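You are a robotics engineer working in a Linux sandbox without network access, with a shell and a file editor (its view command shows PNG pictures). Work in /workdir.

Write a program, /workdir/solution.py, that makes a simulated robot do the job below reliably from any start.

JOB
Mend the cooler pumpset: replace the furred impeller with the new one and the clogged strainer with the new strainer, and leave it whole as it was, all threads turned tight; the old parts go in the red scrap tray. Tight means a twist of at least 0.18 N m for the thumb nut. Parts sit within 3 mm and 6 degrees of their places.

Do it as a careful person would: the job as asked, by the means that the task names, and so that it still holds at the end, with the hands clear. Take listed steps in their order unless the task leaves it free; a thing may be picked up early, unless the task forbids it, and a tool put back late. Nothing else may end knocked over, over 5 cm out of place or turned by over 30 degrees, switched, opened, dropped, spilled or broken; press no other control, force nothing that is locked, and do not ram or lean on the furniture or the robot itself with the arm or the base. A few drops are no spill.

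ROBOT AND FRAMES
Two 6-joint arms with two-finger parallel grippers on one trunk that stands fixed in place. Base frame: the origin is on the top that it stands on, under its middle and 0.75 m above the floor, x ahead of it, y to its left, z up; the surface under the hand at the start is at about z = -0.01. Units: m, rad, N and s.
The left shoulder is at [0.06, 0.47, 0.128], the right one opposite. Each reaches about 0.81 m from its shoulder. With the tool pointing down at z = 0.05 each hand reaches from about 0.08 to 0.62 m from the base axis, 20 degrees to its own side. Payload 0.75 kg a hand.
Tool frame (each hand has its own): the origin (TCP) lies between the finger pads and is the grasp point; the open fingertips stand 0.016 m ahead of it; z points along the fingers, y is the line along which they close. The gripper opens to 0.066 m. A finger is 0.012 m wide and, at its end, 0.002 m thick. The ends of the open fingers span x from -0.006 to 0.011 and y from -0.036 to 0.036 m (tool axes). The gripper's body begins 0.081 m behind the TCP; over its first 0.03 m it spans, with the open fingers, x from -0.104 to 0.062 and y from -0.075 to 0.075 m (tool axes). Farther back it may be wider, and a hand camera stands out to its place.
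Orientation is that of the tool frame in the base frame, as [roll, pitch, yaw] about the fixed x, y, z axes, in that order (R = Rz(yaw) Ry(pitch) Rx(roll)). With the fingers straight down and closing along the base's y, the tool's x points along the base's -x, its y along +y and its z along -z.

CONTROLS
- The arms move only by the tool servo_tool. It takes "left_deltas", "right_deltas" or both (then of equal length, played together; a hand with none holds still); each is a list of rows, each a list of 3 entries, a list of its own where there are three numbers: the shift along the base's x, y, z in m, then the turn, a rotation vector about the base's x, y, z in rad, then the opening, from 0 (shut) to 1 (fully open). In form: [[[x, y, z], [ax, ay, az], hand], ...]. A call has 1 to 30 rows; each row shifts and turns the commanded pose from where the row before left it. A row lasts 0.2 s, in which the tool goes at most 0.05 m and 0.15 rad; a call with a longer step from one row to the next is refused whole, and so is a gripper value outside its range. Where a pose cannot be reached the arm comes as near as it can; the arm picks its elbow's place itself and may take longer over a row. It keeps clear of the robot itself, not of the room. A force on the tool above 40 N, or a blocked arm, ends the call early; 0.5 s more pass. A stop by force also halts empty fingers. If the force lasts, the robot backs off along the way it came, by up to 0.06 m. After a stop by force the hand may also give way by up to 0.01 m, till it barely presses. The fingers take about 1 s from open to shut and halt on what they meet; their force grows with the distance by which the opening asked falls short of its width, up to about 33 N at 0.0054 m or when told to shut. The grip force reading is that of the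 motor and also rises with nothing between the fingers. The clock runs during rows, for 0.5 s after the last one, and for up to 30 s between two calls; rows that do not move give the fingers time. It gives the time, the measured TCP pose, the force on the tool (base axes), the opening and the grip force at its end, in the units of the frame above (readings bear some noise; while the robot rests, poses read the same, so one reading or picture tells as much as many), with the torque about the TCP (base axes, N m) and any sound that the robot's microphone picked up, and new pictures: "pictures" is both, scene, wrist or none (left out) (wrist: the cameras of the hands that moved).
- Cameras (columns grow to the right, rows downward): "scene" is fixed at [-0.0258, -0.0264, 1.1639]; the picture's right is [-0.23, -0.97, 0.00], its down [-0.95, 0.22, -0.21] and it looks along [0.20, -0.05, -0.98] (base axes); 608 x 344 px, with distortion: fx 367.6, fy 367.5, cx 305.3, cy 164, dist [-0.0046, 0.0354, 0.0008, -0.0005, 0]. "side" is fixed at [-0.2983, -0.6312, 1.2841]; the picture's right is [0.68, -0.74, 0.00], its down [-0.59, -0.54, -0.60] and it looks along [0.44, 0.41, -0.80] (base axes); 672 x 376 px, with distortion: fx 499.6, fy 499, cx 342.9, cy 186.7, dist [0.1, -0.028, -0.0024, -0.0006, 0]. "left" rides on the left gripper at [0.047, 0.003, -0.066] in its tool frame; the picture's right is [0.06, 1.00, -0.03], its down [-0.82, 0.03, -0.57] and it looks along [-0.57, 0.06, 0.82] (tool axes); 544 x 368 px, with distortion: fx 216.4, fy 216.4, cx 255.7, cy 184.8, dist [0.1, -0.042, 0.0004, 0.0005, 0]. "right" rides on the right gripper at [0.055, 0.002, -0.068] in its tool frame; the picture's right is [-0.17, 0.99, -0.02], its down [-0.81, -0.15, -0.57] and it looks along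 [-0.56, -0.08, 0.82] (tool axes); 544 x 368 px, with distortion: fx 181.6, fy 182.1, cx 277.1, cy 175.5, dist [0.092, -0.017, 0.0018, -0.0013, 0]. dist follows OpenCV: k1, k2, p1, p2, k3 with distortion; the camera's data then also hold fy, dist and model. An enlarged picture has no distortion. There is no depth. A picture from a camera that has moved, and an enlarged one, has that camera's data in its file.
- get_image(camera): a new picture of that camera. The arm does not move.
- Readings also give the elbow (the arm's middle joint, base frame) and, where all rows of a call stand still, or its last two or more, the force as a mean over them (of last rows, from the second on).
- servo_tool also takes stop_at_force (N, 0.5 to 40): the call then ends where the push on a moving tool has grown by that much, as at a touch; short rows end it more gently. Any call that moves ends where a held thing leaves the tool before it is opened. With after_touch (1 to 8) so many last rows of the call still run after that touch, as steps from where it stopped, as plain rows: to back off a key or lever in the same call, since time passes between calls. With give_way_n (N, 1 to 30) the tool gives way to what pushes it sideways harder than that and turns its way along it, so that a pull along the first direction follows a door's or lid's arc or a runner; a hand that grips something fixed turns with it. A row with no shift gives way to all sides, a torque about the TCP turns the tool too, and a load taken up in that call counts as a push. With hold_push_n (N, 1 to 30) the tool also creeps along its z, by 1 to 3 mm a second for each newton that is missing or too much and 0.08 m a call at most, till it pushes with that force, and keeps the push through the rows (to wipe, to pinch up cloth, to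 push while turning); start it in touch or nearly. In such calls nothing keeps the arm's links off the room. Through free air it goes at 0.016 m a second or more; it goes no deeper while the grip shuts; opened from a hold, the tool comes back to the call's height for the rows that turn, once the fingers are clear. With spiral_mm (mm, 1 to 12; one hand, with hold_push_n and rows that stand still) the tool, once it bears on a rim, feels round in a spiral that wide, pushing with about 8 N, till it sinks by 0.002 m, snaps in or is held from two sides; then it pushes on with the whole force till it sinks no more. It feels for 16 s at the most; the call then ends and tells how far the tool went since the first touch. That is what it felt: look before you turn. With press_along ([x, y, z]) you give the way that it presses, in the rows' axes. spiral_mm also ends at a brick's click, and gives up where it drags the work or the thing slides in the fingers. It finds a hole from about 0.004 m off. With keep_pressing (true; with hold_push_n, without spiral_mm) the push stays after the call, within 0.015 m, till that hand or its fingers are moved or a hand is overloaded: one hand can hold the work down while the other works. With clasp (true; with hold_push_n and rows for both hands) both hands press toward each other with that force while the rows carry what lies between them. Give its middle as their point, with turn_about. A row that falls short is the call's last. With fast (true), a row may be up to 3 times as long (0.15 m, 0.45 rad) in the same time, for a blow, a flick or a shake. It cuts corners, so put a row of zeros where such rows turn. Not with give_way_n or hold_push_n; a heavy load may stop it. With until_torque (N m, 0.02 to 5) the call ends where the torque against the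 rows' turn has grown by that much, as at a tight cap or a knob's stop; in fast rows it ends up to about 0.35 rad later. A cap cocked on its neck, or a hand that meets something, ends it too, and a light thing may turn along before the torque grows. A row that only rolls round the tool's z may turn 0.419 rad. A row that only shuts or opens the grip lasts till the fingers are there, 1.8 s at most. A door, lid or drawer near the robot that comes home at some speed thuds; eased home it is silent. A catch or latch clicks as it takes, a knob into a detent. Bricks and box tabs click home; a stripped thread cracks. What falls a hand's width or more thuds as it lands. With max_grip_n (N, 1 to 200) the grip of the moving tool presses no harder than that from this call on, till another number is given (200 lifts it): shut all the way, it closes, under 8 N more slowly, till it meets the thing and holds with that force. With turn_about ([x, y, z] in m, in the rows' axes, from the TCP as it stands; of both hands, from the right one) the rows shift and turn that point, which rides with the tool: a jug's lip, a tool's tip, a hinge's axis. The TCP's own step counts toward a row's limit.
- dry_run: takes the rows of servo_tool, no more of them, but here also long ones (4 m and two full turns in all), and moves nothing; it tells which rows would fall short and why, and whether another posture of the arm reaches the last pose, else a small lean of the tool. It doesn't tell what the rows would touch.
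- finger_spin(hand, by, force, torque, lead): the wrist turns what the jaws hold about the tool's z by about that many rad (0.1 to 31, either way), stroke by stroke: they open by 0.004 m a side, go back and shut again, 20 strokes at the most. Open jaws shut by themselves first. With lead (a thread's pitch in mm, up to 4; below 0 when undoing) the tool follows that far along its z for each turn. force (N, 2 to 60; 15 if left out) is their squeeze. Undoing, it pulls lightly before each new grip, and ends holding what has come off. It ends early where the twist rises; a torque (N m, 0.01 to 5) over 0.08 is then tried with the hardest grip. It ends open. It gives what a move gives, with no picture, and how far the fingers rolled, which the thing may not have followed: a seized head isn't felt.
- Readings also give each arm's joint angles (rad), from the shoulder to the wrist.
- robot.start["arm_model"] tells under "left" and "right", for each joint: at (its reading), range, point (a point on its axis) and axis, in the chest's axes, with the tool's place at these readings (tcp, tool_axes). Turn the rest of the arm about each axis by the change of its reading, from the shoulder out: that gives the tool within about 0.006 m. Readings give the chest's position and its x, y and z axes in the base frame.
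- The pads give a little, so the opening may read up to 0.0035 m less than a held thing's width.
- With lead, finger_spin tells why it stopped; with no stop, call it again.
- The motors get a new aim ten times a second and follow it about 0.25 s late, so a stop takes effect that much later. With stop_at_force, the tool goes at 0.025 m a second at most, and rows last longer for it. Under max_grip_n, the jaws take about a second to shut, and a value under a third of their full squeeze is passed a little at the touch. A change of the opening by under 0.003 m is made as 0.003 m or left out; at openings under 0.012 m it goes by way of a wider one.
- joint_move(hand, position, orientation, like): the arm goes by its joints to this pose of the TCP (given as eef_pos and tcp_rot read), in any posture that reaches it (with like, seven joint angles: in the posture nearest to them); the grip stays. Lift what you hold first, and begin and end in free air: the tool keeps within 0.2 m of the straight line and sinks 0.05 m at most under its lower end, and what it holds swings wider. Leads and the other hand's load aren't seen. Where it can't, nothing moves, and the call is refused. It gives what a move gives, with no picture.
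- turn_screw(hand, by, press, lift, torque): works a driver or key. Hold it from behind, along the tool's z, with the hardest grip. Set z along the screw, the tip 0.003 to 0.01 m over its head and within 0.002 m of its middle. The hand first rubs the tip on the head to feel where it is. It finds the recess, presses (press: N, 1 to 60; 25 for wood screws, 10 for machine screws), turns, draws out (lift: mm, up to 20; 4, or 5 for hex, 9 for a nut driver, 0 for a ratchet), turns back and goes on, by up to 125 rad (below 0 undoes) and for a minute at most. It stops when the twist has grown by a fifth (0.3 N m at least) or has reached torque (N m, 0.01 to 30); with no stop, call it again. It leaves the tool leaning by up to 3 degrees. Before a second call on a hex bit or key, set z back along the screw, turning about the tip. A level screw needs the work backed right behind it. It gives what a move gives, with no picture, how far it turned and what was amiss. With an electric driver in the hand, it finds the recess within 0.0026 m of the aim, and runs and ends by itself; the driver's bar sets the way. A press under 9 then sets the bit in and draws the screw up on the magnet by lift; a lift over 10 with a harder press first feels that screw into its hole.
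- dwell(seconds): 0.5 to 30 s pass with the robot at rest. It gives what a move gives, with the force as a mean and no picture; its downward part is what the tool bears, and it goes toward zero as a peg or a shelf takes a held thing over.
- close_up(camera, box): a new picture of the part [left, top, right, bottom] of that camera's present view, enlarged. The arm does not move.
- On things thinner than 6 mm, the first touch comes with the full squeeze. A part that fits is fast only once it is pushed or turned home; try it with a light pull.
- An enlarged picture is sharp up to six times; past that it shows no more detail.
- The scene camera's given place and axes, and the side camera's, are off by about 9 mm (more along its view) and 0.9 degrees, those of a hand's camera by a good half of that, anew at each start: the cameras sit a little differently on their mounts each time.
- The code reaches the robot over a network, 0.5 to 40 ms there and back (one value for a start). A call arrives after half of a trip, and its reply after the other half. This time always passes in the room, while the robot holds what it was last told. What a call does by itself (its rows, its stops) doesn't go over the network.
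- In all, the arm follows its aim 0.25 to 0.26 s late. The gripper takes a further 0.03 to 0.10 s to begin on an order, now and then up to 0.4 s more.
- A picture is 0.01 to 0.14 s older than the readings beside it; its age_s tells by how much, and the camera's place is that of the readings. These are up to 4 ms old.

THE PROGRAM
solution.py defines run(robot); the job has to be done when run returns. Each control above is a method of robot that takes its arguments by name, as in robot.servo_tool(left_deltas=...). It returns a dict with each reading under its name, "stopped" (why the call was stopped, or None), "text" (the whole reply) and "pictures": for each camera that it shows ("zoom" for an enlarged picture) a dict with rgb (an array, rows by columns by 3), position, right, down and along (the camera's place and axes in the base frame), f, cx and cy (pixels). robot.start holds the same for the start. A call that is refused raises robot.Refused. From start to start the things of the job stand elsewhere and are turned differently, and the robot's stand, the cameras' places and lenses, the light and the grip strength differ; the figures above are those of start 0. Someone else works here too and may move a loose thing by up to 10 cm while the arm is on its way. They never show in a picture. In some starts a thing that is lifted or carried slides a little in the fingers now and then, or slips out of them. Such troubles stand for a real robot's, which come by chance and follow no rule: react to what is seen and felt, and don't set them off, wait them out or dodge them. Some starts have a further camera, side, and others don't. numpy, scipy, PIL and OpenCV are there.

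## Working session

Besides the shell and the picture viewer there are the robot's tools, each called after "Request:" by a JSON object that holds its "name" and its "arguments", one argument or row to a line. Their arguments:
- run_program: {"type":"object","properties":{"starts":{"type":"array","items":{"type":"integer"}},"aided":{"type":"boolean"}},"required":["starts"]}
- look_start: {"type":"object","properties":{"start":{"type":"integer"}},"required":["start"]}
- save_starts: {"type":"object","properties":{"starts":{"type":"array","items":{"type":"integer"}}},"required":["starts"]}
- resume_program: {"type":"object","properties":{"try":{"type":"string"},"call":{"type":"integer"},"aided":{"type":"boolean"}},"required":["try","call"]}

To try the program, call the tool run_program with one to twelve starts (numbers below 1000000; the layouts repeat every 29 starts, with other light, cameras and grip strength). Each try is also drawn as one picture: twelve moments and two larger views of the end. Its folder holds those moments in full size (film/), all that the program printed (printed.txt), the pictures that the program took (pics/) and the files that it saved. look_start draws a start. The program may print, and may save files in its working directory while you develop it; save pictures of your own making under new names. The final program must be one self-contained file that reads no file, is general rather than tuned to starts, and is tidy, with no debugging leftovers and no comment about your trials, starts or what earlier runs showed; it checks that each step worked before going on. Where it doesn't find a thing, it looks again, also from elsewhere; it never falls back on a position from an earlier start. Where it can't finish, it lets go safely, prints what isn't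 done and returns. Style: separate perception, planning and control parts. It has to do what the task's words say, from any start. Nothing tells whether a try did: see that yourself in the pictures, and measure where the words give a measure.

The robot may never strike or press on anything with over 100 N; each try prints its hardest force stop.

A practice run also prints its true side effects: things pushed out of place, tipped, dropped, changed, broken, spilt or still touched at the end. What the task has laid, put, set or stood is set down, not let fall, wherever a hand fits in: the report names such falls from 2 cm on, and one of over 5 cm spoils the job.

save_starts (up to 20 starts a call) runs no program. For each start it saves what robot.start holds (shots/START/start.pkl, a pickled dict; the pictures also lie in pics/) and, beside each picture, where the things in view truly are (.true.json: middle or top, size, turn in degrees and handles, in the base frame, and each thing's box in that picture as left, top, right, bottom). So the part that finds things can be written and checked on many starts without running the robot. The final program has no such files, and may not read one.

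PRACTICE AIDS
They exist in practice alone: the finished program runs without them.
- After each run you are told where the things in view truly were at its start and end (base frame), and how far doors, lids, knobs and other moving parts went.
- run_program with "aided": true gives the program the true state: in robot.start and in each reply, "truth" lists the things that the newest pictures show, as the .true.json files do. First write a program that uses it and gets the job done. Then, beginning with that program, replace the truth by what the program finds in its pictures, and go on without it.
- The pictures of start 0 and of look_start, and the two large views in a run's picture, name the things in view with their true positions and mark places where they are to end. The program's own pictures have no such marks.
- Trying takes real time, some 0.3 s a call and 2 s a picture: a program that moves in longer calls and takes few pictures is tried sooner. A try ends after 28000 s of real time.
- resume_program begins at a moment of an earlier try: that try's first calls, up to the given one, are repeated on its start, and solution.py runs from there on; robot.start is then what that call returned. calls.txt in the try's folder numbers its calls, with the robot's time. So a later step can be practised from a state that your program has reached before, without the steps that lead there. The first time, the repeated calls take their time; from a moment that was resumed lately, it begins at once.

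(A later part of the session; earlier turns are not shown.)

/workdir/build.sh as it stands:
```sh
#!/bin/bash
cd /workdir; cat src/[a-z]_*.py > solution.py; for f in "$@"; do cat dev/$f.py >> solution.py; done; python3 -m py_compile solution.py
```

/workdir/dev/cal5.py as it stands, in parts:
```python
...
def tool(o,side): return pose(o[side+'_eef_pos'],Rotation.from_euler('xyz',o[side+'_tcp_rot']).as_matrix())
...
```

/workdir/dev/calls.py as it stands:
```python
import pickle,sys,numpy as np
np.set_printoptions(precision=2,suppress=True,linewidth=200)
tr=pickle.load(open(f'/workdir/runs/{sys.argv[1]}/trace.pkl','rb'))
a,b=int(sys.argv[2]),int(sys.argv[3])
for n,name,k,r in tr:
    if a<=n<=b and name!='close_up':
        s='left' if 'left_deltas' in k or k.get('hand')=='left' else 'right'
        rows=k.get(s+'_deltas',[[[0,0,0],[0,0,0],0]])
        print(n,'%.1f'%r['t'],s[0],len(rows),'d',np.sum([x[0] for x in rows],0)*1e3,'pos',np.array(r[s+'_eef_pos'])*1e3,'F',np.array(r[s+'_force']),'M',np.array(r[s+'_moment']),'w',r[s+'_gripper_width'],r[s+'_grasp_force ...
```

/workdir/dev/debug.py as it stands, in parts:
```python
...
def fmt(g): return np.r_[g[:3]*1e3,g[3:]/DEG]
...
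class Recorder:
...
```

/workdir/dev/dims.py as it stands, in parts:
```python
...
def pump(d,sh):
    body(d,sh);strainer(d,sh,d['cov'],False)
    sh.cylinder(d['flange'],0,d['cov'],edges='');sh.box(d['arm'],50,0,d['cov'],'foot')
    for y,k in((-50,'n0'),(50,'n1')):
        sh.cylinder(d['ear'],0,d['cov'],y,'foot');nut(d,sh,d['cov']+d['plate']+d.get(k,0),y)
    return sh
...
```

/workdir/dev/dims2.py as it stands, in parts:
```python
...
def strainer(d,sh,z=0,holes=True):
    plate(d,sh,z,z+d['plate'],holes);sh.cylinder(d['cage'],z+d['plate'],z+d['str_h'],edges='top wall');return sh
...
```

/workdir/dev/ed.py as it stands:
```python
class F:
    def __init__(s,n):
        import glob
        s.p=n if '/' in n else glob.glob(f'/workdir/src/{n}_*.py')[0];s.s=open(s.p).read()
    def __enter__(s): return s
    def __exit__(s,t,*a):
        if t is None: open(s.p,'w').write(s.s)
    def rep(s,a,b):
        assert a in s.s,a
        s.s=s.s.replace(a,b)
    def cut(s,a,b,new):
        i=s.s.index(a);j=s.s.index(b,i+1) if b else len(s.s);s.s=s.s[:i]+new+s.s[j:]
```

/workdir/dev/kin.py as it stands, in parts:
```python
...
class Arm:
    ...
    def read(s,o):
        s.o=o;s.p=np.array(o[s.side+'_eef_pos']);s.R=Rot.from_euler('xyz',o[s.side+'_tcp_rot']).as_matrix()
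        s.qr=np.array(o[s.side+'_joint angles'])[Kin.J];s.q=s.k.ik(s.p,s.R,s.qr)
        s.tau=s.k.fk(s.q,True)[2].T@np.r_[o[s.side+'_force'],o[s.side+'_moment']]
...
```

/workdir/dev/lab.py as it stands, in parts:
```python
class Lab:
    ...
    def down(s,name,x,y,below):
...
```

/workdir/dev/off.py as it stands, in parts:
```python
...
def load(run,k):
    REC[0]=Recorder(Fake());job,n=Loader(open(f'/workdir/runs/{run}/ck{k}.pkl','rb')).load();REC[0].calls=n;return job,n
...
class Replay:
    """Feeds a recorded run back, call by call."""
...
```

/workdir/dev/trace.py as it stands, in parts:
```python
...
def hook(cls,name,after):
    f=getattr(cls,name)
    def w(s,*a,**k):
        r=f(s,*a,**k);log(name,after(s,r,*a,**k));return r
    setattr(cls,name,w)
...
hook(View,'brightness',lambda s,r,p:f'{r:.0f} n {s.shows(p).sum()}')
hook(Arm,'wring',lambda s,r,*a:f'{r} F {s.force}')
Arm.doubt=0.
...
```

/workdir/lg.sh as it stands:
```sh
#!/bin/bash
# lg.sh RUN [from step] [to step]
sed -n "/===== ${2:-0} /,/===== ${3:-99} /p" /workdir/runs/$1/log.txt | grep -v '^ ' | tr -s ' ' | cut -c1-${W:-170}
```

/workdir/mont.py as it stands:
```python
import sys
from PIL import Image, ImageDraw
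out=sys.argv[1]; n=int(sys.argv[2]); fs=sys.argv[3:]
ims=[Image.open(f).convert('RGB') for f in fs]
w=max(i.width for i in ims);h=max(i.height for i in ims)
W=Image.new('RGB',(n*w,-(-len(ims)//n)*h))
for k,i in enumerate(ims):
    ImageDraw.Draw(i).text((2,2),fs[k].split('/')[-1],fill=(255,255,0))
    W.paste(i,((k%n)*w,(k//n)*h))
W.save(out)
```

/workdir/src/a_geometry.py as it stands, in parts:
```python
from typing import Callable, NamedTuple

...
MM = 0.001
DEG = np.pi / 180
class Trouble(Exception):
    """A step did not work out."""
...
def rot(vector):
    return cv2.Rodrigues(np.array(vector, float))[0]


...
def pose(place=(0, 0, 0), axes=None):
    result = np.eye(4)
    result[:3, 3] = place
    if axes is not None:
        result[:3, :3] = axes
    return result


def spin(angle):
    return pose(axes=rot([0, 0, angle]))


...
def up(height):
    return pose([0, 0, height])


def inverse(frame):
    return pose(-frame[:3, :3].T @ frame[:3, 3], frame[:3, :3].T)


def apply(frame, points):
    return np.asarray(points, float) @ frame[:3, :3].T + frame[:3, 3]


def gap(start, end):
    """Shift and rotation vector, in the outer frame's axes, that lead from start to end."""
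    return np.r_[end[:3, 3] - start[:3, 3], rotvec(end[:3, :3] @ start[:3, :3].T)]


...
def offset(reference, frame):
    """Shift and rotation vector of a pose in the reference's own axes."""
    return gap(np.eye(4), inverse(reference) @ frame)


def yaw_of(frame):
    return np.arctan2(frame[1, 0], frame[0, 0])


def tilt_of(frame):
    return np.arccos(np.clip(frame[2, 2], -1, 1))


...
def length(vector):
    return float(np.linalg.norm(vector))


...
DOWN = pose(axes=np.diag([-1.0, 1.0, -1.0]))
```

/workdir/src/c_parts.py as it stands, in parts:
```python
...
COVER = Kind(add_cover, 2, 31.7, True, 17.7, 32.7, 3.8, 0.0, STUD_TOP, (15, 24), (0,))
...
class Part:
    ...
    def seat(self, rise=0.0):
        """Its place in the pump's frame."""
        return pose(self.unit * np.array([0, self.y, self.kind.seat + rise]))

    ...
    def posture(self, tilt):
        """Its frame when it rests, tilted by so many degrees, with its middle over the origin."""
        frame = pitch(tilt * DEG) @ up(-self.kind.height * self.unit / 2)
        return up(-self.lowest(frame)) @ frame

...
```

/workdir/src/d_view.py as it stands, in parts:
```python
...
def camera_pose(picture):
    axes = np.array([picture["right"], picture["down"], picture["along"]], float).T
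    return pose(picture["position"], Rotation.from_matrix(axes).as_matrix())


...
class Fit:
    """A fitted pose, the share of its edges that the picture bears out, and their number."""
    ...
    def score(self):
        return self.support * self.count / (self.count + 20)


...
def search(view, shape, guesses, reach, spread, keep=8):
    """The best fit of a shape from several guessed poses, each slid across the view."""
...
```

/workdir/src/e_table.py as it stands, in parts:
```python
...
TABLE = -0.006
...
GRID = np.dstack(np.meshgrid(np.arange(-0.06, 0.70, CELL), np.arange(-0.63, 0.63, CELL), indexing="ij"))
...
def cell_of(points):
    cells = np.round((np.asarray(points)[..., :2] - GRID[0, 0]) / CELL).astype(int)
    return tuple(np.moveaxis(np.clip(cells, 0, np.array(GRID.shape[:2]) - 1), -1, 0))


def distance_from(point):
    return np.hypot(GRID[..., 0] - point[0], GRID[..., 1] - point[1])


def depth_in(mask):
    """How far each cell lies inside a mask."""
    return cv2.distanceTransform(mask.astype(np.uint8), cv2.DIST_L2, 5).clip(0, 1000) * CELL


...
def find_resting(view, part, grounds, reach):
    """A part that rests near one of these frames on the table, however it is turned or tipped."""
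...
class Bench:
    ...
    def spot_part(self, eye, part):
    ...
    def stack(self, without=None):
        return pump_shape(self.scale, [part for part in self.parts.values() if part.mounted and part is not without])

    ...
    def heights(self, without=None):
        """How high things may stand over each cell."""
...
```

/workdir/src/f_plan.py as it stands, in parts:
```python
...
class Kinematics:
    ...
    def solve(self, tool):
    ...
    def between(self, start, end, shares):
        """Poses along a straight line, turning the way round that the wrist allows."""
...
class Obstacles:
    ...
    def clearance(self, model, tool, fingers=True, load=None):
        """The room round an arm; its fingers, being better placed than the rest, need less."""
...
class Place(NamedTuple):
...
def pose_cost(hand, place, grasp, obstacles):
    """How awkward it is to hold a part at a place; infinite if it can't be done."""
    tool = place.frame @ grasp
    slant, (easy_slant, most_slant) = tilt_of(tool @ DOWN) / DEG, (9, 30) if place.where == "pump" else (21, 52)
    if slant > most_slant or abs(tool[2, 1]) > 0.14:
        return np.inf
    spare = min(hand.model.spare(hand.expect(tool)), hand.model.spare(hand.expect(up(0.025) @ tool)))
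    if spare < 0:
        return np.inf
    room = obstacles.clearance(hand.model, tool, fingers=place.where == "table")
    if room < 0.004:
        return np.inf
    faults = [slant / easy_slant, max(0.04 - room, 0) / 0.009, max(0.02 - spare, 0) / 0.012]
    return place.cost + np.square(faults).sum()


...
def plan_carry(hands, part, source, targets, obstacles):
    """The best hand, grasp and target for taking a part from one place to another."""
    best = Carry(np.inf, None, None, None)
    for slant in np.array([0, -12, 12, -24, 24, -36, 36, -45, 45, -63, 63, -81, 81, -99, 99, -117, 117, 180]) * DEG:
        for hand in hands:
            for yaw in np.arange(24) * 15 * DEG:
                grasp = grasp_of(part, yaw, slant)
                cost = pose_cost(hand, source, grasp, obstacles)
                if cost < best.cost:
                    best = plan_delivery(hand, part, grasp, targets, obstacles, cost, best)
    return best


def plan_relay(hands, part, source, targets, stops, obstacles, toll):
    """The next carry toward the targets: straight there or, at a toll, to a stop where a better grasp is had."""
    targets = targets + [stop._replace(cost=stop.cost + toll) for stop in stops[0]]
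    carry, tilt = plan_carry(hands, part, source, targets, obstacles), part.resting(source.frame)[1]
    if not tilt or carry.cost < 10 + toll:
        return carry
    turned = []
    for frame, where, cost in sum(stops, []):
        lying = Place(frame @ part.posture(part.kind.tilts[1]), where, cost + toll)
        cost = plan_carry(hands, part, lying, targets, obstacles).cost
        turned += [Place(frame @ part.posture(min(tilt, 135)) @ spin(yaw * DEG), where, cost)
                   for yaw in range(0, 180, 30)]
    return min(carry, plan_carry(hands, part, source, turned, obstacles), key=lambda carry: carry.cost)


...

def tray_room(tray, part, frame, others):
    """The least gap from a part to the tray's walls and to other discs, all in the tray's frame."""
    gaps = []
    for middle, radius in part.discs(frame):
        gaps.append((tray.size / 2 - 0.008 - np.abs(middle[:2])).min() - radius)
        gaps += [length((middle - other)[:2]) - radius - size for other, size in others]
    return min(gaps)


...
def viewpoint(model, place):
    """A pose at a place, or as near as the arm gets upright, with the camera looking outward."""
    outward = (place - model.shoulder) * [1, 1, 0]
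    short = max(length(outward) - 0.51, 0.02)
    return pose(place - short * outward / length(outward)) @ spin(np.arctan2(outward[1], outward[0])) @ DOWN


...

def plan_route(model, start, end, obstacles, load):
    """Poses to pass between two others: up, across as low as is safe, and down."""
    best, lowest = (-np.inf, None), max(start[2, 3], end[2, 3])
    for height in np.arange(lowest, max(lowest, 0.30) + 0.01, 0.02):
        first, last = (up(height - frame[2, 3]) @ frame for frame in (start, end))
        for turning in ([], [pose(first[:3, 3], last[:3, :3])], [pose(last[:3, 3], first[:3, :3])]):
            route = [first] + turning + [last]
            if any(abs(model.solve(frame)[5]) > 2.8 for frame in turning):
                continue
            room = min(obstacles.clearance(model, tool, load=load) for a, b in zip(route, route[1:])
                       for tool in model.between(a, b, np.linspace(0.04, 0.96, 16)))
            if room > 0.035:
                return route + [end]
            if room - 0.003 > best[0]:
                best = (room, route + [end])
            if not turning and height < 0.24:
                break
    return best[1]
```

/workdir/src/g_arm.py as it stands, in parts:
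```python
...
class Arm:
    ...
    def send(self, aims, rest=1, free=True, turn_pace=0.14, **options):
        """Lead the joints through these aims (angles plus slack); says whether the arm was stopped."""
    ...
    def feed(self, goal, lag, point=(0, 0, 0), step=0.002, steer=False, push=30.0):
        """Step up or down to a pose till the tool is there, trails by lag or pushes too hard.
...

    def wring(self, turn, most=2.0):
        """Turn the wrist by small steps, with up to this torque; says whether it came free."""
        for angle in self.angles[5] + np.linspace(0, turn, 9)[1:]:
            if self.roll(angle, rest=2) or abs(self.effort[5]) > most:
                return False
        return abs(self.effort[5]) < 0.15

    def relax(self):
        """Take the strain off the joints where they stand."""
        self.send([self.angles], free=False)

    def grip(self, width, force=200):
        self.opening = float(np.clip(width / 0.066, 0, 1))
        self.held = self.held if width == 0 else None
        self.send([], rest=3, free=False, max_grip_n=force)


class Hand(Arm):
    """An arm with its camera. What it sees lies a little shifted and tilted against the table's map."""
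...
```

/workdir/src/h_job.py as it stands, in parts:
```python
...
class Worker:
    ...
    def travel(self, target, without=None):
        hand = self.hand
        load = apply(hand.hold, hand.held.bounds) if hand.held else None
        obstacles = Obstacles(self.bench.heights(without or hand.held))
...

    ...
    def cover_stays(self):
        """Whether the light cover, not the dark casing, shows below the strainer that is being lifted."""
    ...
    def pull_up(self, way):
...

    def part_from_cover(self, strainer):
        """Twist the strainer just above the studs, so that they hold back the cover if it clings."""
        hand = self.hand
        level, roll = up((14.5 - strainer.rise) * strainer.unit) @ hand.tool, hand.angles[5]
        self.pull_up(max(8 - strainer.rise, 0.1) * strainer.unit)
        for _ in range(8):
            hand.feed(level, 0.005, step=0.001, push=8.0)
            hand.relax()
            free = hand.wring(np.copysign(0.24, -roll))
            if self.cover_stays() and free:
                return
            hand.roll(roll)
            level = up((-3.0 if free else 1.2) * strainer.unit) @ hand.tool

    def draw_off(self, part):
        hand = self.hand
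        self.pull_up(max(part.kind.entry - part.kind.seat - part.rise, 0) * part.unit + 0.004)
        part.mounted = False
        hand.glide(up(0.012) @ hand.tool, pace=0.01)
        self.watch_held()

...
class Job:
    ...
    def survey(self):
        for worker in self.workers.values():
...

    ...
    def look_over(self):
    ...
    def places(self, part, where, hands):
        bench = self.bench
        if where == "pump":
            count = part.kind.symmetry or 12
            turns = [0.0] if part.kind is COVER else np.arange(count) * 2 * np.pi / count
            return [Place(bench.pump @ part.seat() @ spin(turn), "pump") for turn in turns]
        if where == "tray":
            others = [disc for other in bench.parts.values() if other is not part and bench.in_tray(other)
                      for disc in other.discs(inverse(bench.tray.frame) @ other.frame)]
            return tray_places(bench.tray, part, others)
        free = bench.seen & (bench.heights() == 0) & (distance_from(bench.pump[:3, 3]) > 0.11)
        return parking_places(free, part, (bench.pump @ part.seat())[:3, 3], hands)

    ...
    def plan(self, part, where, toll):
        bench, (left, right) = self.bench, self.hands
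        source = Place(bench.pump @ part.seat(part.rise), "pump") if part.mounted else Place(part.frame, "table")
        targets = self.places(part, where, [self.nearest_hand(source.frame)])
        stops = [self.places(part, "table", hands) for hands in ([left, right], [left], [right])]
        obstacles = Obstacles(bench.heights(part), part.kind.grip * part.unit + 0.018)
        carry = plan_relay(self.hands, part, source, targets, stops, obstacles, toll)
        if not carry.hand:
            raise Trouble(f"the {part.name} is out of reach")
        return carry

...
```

```bash
cd /workdir && cat > /tmp/e3.py <<'EOF'
from ed import F
with F('g') as f:
    f.cut('''    def wring(self''','''    def relax(self''','''    def shove(self, force):
        """Push sideways, by the arm's swing, with up to this force; says whether the tool came free."""
        start, place = self.angles + 0.5 * self.wound, self.tool[:3, 3]
        torque = force * length((place - self.model.shoulder)[:2])
        for swing in np.arange(1, 14) * 0.012 * np.sign(force):
            stopped = self.send([start + swing * np.array([1, 0, 0, 0, 0, 0.5])], rest=2, free=False)
            if length((self.tool[:3, 3] - place)[:2]) > 0.012:
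                self.relax()
                return True
            if stopped or self.effort[0] / torque > 1:
                break
        self.send([start], rest=2, free=False)
        return False

''')
with F('h') as f:
    f.cut('''    def part_from_cover(self''','''    def draw_off(self''','''    def part_from_cover(self, strainer):
        """Slide the strainer off just above the studs, so that they hold back the cover if it clings."""
        hand = self.hand
        seated, rise = up(-strainer.rise * strainer.unit) @ hand.tool, 12.0
        self.pull_up(max(7 - strainer.rise, 0.1) * strainer.unit)
        hand.feed(up(rise * strainer.unit) @ seated, 0.007, step=0.001)
        for force in (30, -30) * 5:
            rise = max(rise + 1.5, 16.5) if self.cover_stays() else rise + 0.5
            hand.feed(up(rise * strainer.unit) @ seated, 0.007, step=0.001)
            if hand.shove(force):
                return
        raise Trouble(f"the {strainer.name} does not part from the cover")

''')
with F('f') as f:
    f.rep('''    slant, (easy_slant, most_slant) = tilt_of(tool @ DOWN) / DEG, (9, 30) if place.where == "pump" else (21, 52)
    if slant > most_slant or''','''    slant = tilt_of(tool @ DOWN) / DEG
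    if slant > 52 or''')
    f.rep('''    faults = [slant / easy_slant, max(0.04 - room, 0) / 0.009, max(0.02 - spare, 0) / 0.012]
''','''    faults = [(slant / 10) ** 2 if place.where == "pump" else slant / 21,
              max(0.04 - room, 0) / 0.009, max(0.02 - spare, 0) / 0.012]
''')
    f.rep('''    for slant in np.array([0, -12, 12, -24, 24, -36, 36, -45, 45, -63, 63, -81, 81, -99, 99, -117, 117, 180]) * DEG:
''','''    for slant in np.r_[0, np.outer([6, 12, 24, 36, 45, 63, 81, 99, 117], [-1, 1]).ravel(), 180] * DEG:
''')
with F('/workdir/dev/trace.py') as f:
    f.rep("hook(Arm,'wring',lambda s,r,*a:f'{r} F {s.force}')","hook(Arm,'shove',lambda s,r,*a:f'{r} z {s.tool[2,3]*1e3:.1f} F {s.force}')")
EOF
PYTHONPATH=dev python3 /tmp/e3.py; ./build.sh debug trace; W=150 ./lg.sh 031_start39 0 1 | head -8; ls runs/031_start39/v*.jpg | head -8 | tr '\n' ' '; W=170 ./lg.sh 031_start42 6 7 | head -30; python3 mont.py /tmp/m.png 3 $(ls runs/031_start39/v*.jpg | head -7 | sed '1d')
```

```text
[0 0] ===== 0 look over the bench
[3 4] roll 0.012 cmd 0.004 twist -0.02 False
[4 4] calibrate 0.95 [ 49.72 -11.68 -71.54]
[7 10] roll -0.001 cmd 0.009 twist 0.05 False
[8 10] calibrate 0.78 [ 49.08 15.92 -60.72]
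[14 20] !! TROUBLE the pump is not where it should be ['run', 'attempt', 'look_over', 'meet_pump', 'watch_pump']
[22 38] roll 0.008 cmd -0.001 twist -0.02 False
[23 38] calibrate 0.94 [ 49.71 -11.7 -71.55]
runs/031_start39/v0004.jpg runs/031_start39/v0008.jpg runs/031_start39/v0009.jpg runs/031_start39/v0010.jpg runs/031_start39/v0011.jpg runs/031_start39/v0014.jpg runs/031_start39/v0023.jpg runs/031_start39/v0027.jpg [434 572] ===== 6 fit the new impeller
[437 572] spot_part new impeller True 0.77 [274.49 6.05 -5.39 1.38]
[437 572] plan new impeller left cost 44.2 slant -36 to table [-0.06 0.11] yaw -30
[441 584] watch_loose 0.79 [ 1.98 -0.39 0.86 -1.05 0.93 1.16] map [275.36 4.88 -4.5 ]
[445 587] watch_loose 0.71 [-0.49 1.55 -0.37 -0.23 -0.01 0.32] map [275.3 6.65 -4.86]
[450 593] close_on 16.1 of 18.0 hold [18.07 0.64 29.32] [-33.87 -0.24]
[452 594] watch_held 0.64 hold [17.68 -0.03 29.14] [-33.88 0.05] 
[453 597] !! servo_tool ['stopped in row 8 (left hand): the force on the tool passed its limit at 40 N (the readings are from after the stop); the commanded pose is now t
[453 597] !! TROUBLE the left arm was stopped on its way ['attempt', 'move', 'set_down', 'travel', 'glide']
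[456 602] !! servo_tool ['stopped in row 6 (left hand): the force on the tool passed its limit at 40 N (the readings are from after the stop); the commanded pose is now t
[456 602] !! TROUBLE the left arm was stopped on its way ['recover', 'park', 'set_down', 'travel', 'glide']
[458 605] !! servo_tool ['stopped in row 5 (left hand): the held thing left the tool; the commanded pose is now the measured one']
[458 605] !! TROUBLE the new impeller slipped from the fingers ['attempt', 'recover', 'withdraw', 'glide', 'send']
[472 618] spot_part new impeller False 0.46 None
[481 630] spot_part new impeller False 0.21 None
[489 638] spot_part new impeller False 0.17 None
[494 646] spot_part new impeller False 0.28 None
[501 652] spot_part new impeller False 0.44 None
[507 673] spot_part new impeller False 0.13 None
[515 679] spot_part new impeller False 0.14 None
[523 687] spot_part new impeller False 0.08 None
[530 695] spot_part new impeller False 0.17 None
[537 707] spot_part new impeller False 0.21 None
[545 714] spot_part new impeller True 0.65 [206.71 102.13 19.53 91.54]
[548 723] !! TROUBLE the new impeller is out of reach ['<module>', 'run', 'attempt', 'move', 'plan']
[561 733] spot_part new impeller False 0.44 [206.71 102.13 19.53 91.54]
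[571 745] spot_part new impeller False 0.18 [206.71 102.13 19.53 91.54]
[579 753] spot_part new impeller True 0.60 [207.24 125.61 19.47 89.98]
[582 761] !! TROUBLE the new impeller is out of reach ['<module>', 'run', 'attempt', 'move', 'plan']
[595 772] spot_part new impeller False 0.39 [207.24 125.61 19.47 89.98]
```

View /tmp/m.png

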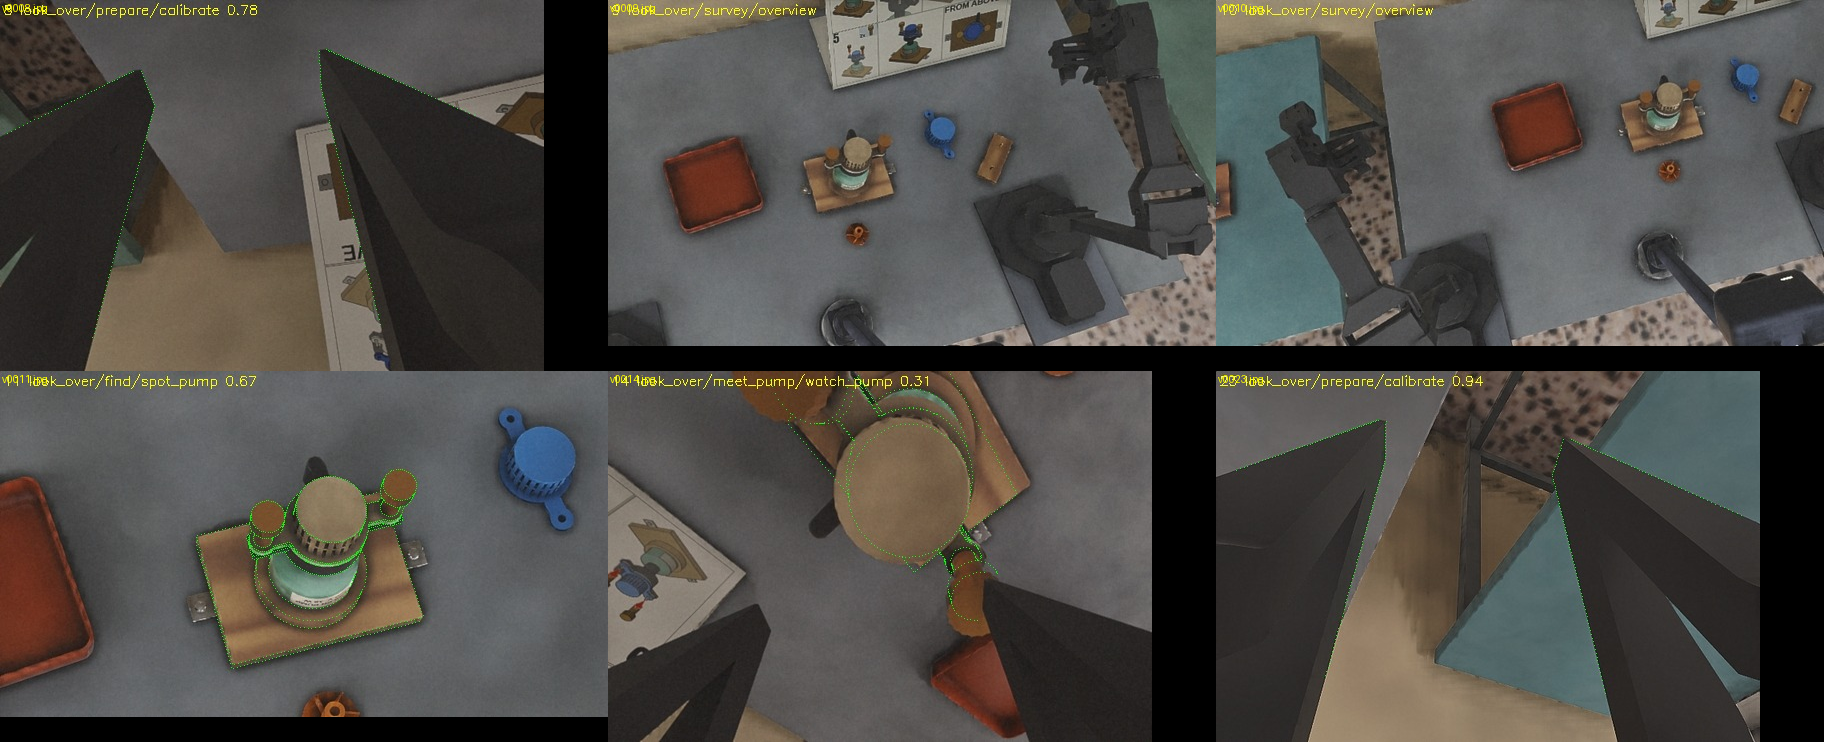

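Request:
{"name": "save_starts", "arguments": {
  "starts": [39,42]
}}

```text
shots/39: start.pkl, pics/000_scene.true.json, pics/000_right.true.json, pics/000_left.true.json, pics/000_side.true.json
shots/42: start.pkl, pics/000_scene.true.json, pics/000_right.true.json, pics/000_left.true.json, pics/000_side.true.json
```

```bash
cd /workdir && cat > /tmp/t2.py <<'EOF'
exec(open('/workdir/dev/off.py').read())
REC[0]=r=Recorder(Replay('031_start39',39));job=Job(r)
try: job.look_over()
except Trouble as e: print(e,r.robot.n)
h=job.hands[1];v=VIEWS[-1];st=job.bench.stack();print(job.bench.scale,h.pump[:3,3],yaw_of(h.pump)/DEG,h.tool[:3,3])
print('mount change',fmt(offset(inverse(Hand(r,'right').tool)@camera_pose(h.picture),h.mount)))
G=[up(z*MM)@h.pump@pose(axes=rot(np.array([a,b,y])*DEG)) for z in(0,10,20,30,40) for y in range(-12,13,4) for a in(-6,0,6) for b in (-6,0,6)]
t=time.time();f=search(v,st,G,0.07,(0.02,)*3+(0.1,)*3,12);print(f.support,fmt(gap(h.pump,f.frame)),time.time()-t)
EOF
python3 /tmp/t2.py; grep -h "gauge_scale\|register" runs/024_*/log.txt runs/031_*/log.txt | tr -s ' ' | cut -d' ' -f3- | paste - - - | cut -c1-200
```

```text
the pump is not where it should be 14
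1.0497914650367621 [ 0.33 -0.09  0.13] -2.8595630607297218 [ 0.32 -0.11  0.24]
mount change [ 8.87 -1.27  3.66 -0.45  0.07  0.18]
0.7048010270478422 [-34.48 -26.65   9.27   1.08   3.28   0.87] 4.280733823776245
gauge_scale 0.9894 -> 1.0211	register left [ 2.97 -3.9 -4.88] [-1.06 -1.48 0.73]	register right [-2.97 3.9 -3.69] [ 4.38 -0.09 0.22]
gauge_scale 1.0679 -> 1.0747	register left [6.99 4.44 0.73] [ 2.08 1.88 -1.18]	register right [-6.99 -4.44 0.73] [3.59 0.7 1.69]
gauge_scale 1.0643 -> 1.0729	register left [ 0.25 -0.17 -0.98] [-0.67 1.9 -5.62]	register right [-0.25 0.17 -0.38] [-0.6 -1.33 0.11]
gauge_scale 0.9553 -> 0.9687	register left [ 2.16 -1.81 1.9 ] [ 2.62 -1.23 -0.01]	register right [-2.16 1.81 0.79] [-0.86 0.46 2.61]
gauge_scale 0.9978 -> 1.0029	register left [11.95 2.31 -9.62] [ 6.27 1.89 -2.21]	register right [-11.95 -2.31 -2.49] [ 2.38 -0.47 2.01]
gauge_scale 1.0869 -> 1.0906	register left [ 1.29 -5.31 8.43] [-0.94 -1.04 2.99]	register right [-1.29 5.31 6.84] [ 0.89 -1.65 2.64]
gauge_scale 0.9531 -> 0.9800	register left [ 4.82 -3.06 -5.46] [ 1.82 1.45 -2.35]	register right [-4.82 3.06 -0.32] [ 1.81 -2.04 -1.09]
gauge_scale 1.1025 -> 1.1267	register left [ 3.2 -5.47 3.45] [-0.57 -0.81 3.21]	register right [-3.2 5.47 0.68] [ 0.25 -0.91 3.4 ]
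gauge_scale 1.0796 -> 1.0971	register left [-5.28 -4.72 -2.1 ] [-0.6 -0.76 1.52]	register right [ 5.28 4.72 -1.33] [-3.39 -2.01 -4.65]
gauge_scale 0.9668 -> 0.9622	register left [ 5.81 -2.39 0.03] [ 1.51 1.22 -2.21]	register right [-5.81 2.39 5.98] [ 2.11 -2.4 -0.7 ]
gauge_scale 1.0329 -> 1.0626	register left [ 0.13 -9.17 0.82] [ 1.14 -2.58 -0.04]	register right [-0.13 9.17 -3.96] [ 0.18 -1.03 -1.04]
gauge_scale 1.0281 -> 1.0249	register left [-2.99 0.9 -0.15] [ 2.73 1.04 -0.38]	register right [ 2.99 -0.9 1.4 ] [-4.91 -0.32 4.27]
gauge_scale 0.9767 -> 0.9788	register left [ 6.5 2.29 -2.83] [4.03 0.13 0.94]	register right [-6.5 -2.29 -3.03] [2.73 0.65 0.64]
gauge_scale 1.0921 -> 1.0965	register left [ 4.8 1.24 -4.38] [3.16 0.89 2.32]	register right [-4.8 -1.24 -1.37] [-0.05 0.27 0.46]
gauge_scale 1.0766 -> 1.0887	register left [-5.23 -3.65 0.96] [-0.89 -0.8 1.06]	register right [5.23 3.65 0.7 ] [-3.51 -1.69 -5.2 ]
gauge_scale 1.0391 -> 1.0488	register left [-3.67 6.38 -5.02] [-3.47 1.02 1.17]	register right [ 3.67 -6.38 -11.39] [-1.45 1.72 1.33]
gauge_scale 0.9531 -> 0.9742	register left [ 5.04 -2.87 -3.58] [ 1.8 1.5 -2.29]	register right [-5.04 2.87 1.46] [ 1.82 -2.04 -1.11]
gauge_scale 1.1025 -> 1.1255	register left [ 3.36 -5.33 3.78] [-0.46 -0.74 3.21]	register right [-3.36 5.33 0.76] [ 0.26 -0.85 3.33]
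gauge_scale 1.1022 -> 1.1003	register left [-3.05 -0.97 -1.93] [ 0.83 0.07 -3.66]	register right [3.05 0.97 2.69] [-3.07 0.32 5.11]
gauge_scale 1.0371 -> 1.0403	register left [-3.09 -0.08 -5.08] [ 2.76 1.21 -1.54]	register right [ 3.09 0.08 -2.88] [-4.85 -0.17 2.99]
gauge_scale 0.9463 -> 0.9681	register left [ 1.72 -1.8 2.19] [ 2.45 -1.08 0.33]	register right [-1.72 1.8 1.02] [-0.67 0.34 3.18]
gauge_scale 0.9590 -> 0.9734	register left [ 5.35 -2.91 -2.8 ] [ 1.65 1.31 -2.51]	register right [-5.35 2.91 2.38] [ 2.01 -2.35 -1.21]
```

```bash
cd /workdir && cat > /tmp/e4.py <<'EOF'
from ed import F
with F('e') as f:
    f.cut('def find_near(','def find_resting(','''def find_near(view, shape, frame, reach):
    """A large shape near a pose; if it may be far off, it may also be turned and tilted more."""
    if reach < 0.02:
        guesses = [up(z * MM) @ frame @ spin(yaw * DEG) for z, yaw in product((-5, 0, 5), (-2, 0, 2))]
        return search(view, shape, guesses, reach, (0.02,) * 3 + (0.03,) * 3, 3)
    turns = [pose(axes=rot(np.array(turn) * DEG)) for turn in product((-5, 0, 5), (-5, 0, 5), range(-9, 10, 3))]
    best = Fit(frame)
    for x, y in sorted(product((0, -0.4 * reach, 0.4 * reach), repeat=2), key=length):
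        guesses = [pose([x, y, z * MM]) @ frame @ turn for z, turn in product(range(-16, 17, 8), turns)]
        best = max(best, search(view, shape, guesses, reach / 2, (0.02,) * 3 + (0.08,) * 3, 10), key=Fit.score)
        if best.score() > 0.58:
            break
    return best


''')
with F('h') as f:
    f.rep('''        self.hand, self.bench = hand, bench
''','''        self.hand, self.bench = hand, bench
        self.vantages = cycle([(0.06, 0.0), (0.10, 1.2), (0.10, -1.2)])   # heights and rolls for a first look
''')
    f.rep('''        hand.pump = bench.pump
        hand.grip(0.066)
        self.travel(viewpoint(hand.model, apply(hand.pump, [0, 0, 0.06 * bench.scale + 0.055])))
''','''        hand.pump, (height, roll) = bench.pump, next(self.vantages)
        hand.grip(0.066)
        self.travel(viewpoint(hand.model, apply(hand.pump, [0, 0, 0.06 * bench.scale + height])) @ spin(roll))
''')
EOF
PYTHONPATH=dev python3 /tmp/e4.py; head -24 src/a_geometry.py; sed -i 's/^from typing/from itertools import cycle, product\nfrom typing/' src/a_geometry.py; ./build.sh debug trace
cat > /tmp/t3.py <<'EOF'
exec(open('/workdir/dev/off.py').read())
_fn=find_near
def find_near(v,s,fr,reach):
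    t=time.time();f=_fn(v,s,fr,reach);print(' ',REC[0].calls,reach,'%.2f'%f.support,fmt(gap(fr,f.frame)),'%.1fs'%(time.time()-t))
    if reach>.06: raise KeyError
    return f
for st in (14,39):
    REC[0]=r=Recorder(Replay(f'031_start{st}',st));job=Job(r);print(st)
    try: job.look_over()
    except (Trouble,KeyError) as e: pass
EOF
python3 /tmp/t3.py
cat > /tmp/t4.py <<'EOF'
exec(open('/workdir/dev/off.py').read())
run,k,name,where=sys.argv[1],int(sys.argv[2]),sys.argv[3],sys.argv[4]
job,n=load(run,k);REC[0].robot=Replay(run,None,n);b=job.bench;job.survey();p=b.parts[name]
if not p.mounted: b.spot_part(b.scene,p)
H=b.heights(p);im=cv2.applyColorMap(np.clip(np.sqrt(H/0.3)*255,0,255).astype(np.uint8),cv2.COLORMAP_VIRIDIS);im[~b.seen]//=3
for hs,col in((job.hands,(255,255,255)),(job.hands[:1],(0,0,255)),(job.hands[1:],(0,255,0))):
    P=job.places(p,'table',hs)[::8];print([(q.frame[:2,3].round(2).tolist(),round(q.cost,1)) for q in P])
    for q in P: c=cell_of(q.frame[:3,3]);cv2.circle(im,(int(c[1]),int(c[0])),3,col,1)
im=cv2.resize(im[::-1,::-1],None,fx=2,fy=2,interpolation=0);cv2.imwrite('/tmp/h.png',im)
cv2.imwrite('/tmp/o.png',b.views[0].rgb[...,::-1])
t=time.time();c=job.plan(p,where,10);print(c.hand.side,c.cost,np.arctan2(c.grasp[2,0],-c.grasp[2,2])/DEG,c.target.where,c.target.frame[:2,3],time.time()-t)
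EOF
python3 /tmp/t4.py 031_start42 6 "new impeller" pump; python3 dev/calls.py 031_start42 451 458 q| tr -s ' ' | cut -c1-200;python3 mont.py /tmp/m.png 2 /tmp/h.png /tmp/o.png
```

```text
from typing import Callable, NamedTuple

import cv2
import numpy as np
from scipy import ndimage
from scipy.spatial.transform import Rotation

MM = 0.001
DEG = np.pi / 180


class Trouble(Exception):
    """A step did not work out."""


# ======================================================================================
# Geometry: poses are 4x4 matrices
# ======================================================================================

def rot(vector):
    return cv2.Rodrigues(np.array(vector, float))[0]


def rotvec(matrix):
14
  14 0.07 0.65 [-23.97  15.57  -2.99  -3.    -4.04   4.01] 3.8s
39
  14 0.07 0.70 [-34.49 -26.65   9.26   1.08   3.28   0.86] 21.2s
[([0.17, -0.1], np.float64(12.3)), ([0.03, 0.11], np.float64(13.6)), ([0.22, -0.1], np.float64(14.0)), ([-0.06, 0.11], np.float64(14.2)), ([0.36, 0.0], np.float64(14.5)), ([0.32, -0.07], np.float64(15.0))]
[([-0.05, 0.14], np.float64(2.4)), ([-0.06, 0.19], np.float64(2.7)), ([-0.06, 0.24], np.float64(3.2)), ([0.47, 0.14], np.float64(3.9)), ([0.34, 0.5], np.float64(4.6)), ([0.42, 0.47], np.float64(4.7))]
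[([0.3, -0.1], np.float64(2.4)), ([0.18, -0.11], np.float64(3.4)), ([0.25, -0.1], np.float64(3.9)), ([0.28, -0.33], np.float64(4.5)), ([0.17, -0.23], np.float64(4.9)), ([0.23, -0.31], np.float64(6.0))]
left 44.15060296327586 -36.0 table [-0.06  0.11] 0.6663715839385986
451 594.1 l 4 d [ 0.85 -1.33 33.48] pos [274.3 8.8 45.3] F [-0.5 1.1 -8.1] M [-0.17 -0.27 0.13] w 0.0161 33.2 q [0.956, 0.948, 0.784, 0.485, 1.81, -2.288]
453 596.9 l 30 d [-227.86 71.67 25.46] pos [242.7 20. 91.8] F [-11.1 16.7 -1.4] M [-0.05 -0.17 0.1 ] w 0.0161 33.1 q [1.023, 0.628, 1.161, 0.405, 1.564, -1.918]
454 597.8 l 2 d [-0.44 0.09 9.08] pos [242.4 20.4 93. ] F [-5.4 8.1 -3.7] M [-0.12 0.04 0.04] w 0.0161 33.0 q [1.023, 0.628, 1.154, 0.405, 1.573, -1.92]
455 599.7 l 7 d [-1.18 1.2 53.68] pos [241.8 19.3 133.3] F [-1.4 1.3 -9. ] M [-0.26 -0.16 0.08] w 0.0158 32.7 q [1.025, 0.609, 1.054, 0.407, 1.684, -1.871]
456 602.3 l 30 d [-218.02 85.95 -13.31] pos [213. 25.5 137.6] F [-8.9 12.8 -7.2] M [-0.35 -0.35 0.1 ] w 0.0164 32.8 q [1.093, 0.438, 1.299, 0.349, 1.475, -1.634]
457 603.2 l 2 d [-1.85 0.41 -0.19] pos [213. 25.5 137.6] F [-2.5 4.7 -3.1] M [-0.14 0.02 -0.06] w 0.0164 33.9 q [1.093, 0.438, 1.299, 0.349, 1.475, -1.634]
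458 605.0 l 7 d [-0.61 1.87 51.33] pos [211.7 25.3 160.6] F [ 2.5 -4.2 2.8] M [ 0.18 0.21 -0.09] w 0.0 26.1 q [1.098, 0.438, 1.222, 0.346, 1.564, -1.6]
```

View /tmp/m.png

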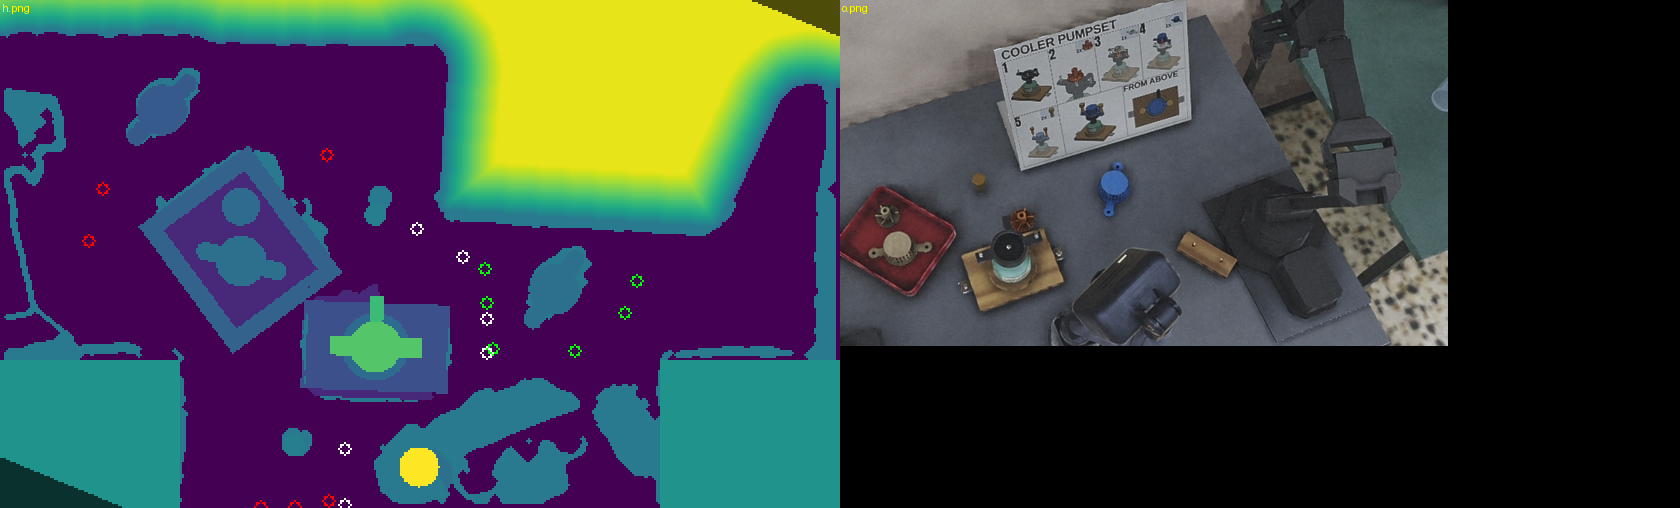

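```bash
cd /workdir && cat > /tmp/e5.py <<'EOF'
from ed import F
with F('f') as f:
    f.cut('def plan_relay(','def tray_room(','''def turned(places, count=8):
    """The places, each in several turns."""
    return [place._replace(frame=place.frame @ spin(2 * np.pi * k / count)) for place in places for k in range(count)]


def plan_relay(hands, part, source, targets, stops, obstacles, toll):
    """The next carry toward the targets: straight there or, at a toll, to a stop where a better grasp is had."""
    def onward(stop, tilt, tilt_on_arrival):
        resting = Place(stop.frame @ part.posture(tilt), "table", stop.cost + toll)
        cost = plan_carry(hands, part, resting, targets, obstacles).cost
        return Place(stop.frame @ part.posture(tilt_on_arrival), "table", cost)

    carry, tilt = plan_carry(hands, part, source, targets, obstacles), part.resting(source.frame)[1]
    if carry.cost > toll:
        targets = targets + turned([onward(stop, 0, 0) for stop in stops])
        carry = plan_carry(hands, part, source, targets, obstacles)
    if tilt and carry.cost > 2 * toll:
        targets = targets + turned([onward(stop, part.kind.tilts[1], min(tilt, 135)) for stop in turned(stops)], 12)
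        carry = plan_carry(hands, part, source, targets, obstacles)
    return carry


def parking_places(free, part, near, hands, count=6):
    """Places on the bare table, close to a point and away from the trunk, that all these hands reach."""
    room = depth_in(free & (GRID[..., 0] > -0.04)) - max(part.extent, 0.03)
    cost = np.where(room > 0.012, (np.maximum(0.05 - room, 0) / 0.015) ** 2, np.inf) + distance_from(near) / 0.1
    cost += (np.maximum(0.18 - distance_from([0, 0]), 0) / 0.015) ** 2
    for hand in hands:
        radius = distance_from(hand.model.shoulder - hand.shift)
        cost += (np.maximum(np.abs(radius - 0.39) - 0.11, 0) / 0.03) ** 2
    places = []
    while len(places) < count and np.isfinite(cost.min()):
        cell = np.unravel_index(cost.argmin(), cost.shape)
        places.append(Place(pose([*GRID[cell], TABLE]), "table", cost[cell]))
        cost[distance_from(GRID[cell]) < 0.05] = np.inf
    return places


''')
    f.cut('def plan_route(',None,'''def plan_route(model, start, end, obstacles, load):
    """Poses to pass between two others: up, across as low as is safe, if need be by a detour, and down."""
    options, lowest = [], max(start[2, 3], end[2, 3])
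    for height in np.arange(lowest, max(lowest, 0.30) + 0.01, 0.02):
        first, last = (up(height - frame[2, 3]) @ frame for frame in (start, end))
        detour = pose([0, np.copysign(0.08, model.shoulder[1]), 0]) @ model.between(first, last, [0.5])[0]
        stations = [pose(first[:3, 3], last[:3, :3]), pose(last[:3, 3], first[:3, :3]), detour]
        routes = [[first, last]] + [[first, station, last] for station in stations
                                    if height > 0.24 and abs(model.solve(station)[5]) < 2.8]
        for route in routes:
            room = np.array([obstacles.clearance(model, tool, load=load) for a, b in zip(route, route[1:])
                             for tool in model.between(a, b, np.linspace(0.04, 0.96, 16))])
            if room.min() > 0.035:
                return route + [end]
            options.append((np.sum(np.maximum(0.04 - room, 0) ** 4) * (1 + 3 * height), room.min(), route + [end]))
    _, room, route = min(options, key=lambda option: option[0])
    if room <= 0:
        raise Trouble("there is no clear way for the arm")
    return route


''')
with F('h') as f:
    f.rep('''        free = bench.seen & (bench.heights() == 0) & (distance_from(bench.pump[:3, 3]) > 0.11)
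''','''        return turned(self.parking(part, hands))

    def parking(self, part, hands):
        bench = self.bench
        free = bench.seen & (bench.heights() == 0) & (distance_from(bench.pump[:3, 3]) > 0.11)
''')
    f.rep('''            count = part.kind.symmetry or 12
            turns = [0.0] if part.kind is COVER else np.arange(count) * 2 * np.pi / count
            return [Place(bench.pump @ part.seat() @ spin(turn), "pump") for turn in turns]
''','''            count = 1 if part.kind is COVER else part.kind.symmetry or 12
            return turned([Place(bench.pump @ part.seat(), "pump")], count)
''')
    f.rep('''[self.places(part, "table", hands) for hands in ([left, right], [left], [right])]''','''[stop for hands in ([left, right], [left], [right]) for stop in self.parking(part, hands)]''')
EOF
PYTHONPATH=dev python3 /tmp/e5.py; ./build.sh debug trace; python3 /tmp/t4.py 031_start42 6 "new impeller" pump | tail -1; ls runs/031_start42/v04[5-8]*.jpg | tr '\n' ' '; python3 mont.py /tmp/m.png 3 runs/031_start42/v0{465,467,468,469,470,545}.jpg
```

```text
left 41.43485890179947 -36.0 table [0.34 0.5 ] 3.7793126106262207
runs/031_start42/v0452.jpg runs/031_start42/v0465.jpg runs/031_start42/v0466.jpg runs/031_start42/v0467.jpg runs/031_start42/v0468.jpg runs/031_start42/v0469.jpg runs/031_start42/v0470.jpg runs/031_start42/v0471.jpg runs/031_start42/v0472.jpg runs/031_start42/v0475.jpg runs/031_start42/v0476.jpg runs/031_start42/v0477.jpg runs/031_start42/v0478.jpg runs/031_start42/v0479.jpg runs/031_start42/v0480.jpg runs/031_start42/v0481.jpg runs/031_start42/v0483.jpg runs/031_start42/v0484.jpg runs/031_start42/v0485.jpg runs/031_start42/v0486.jpg runs/031_start42/v0487.jpg runs/031_start42/v0488.jpg runs/031_start42/v0489.jpg 
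```

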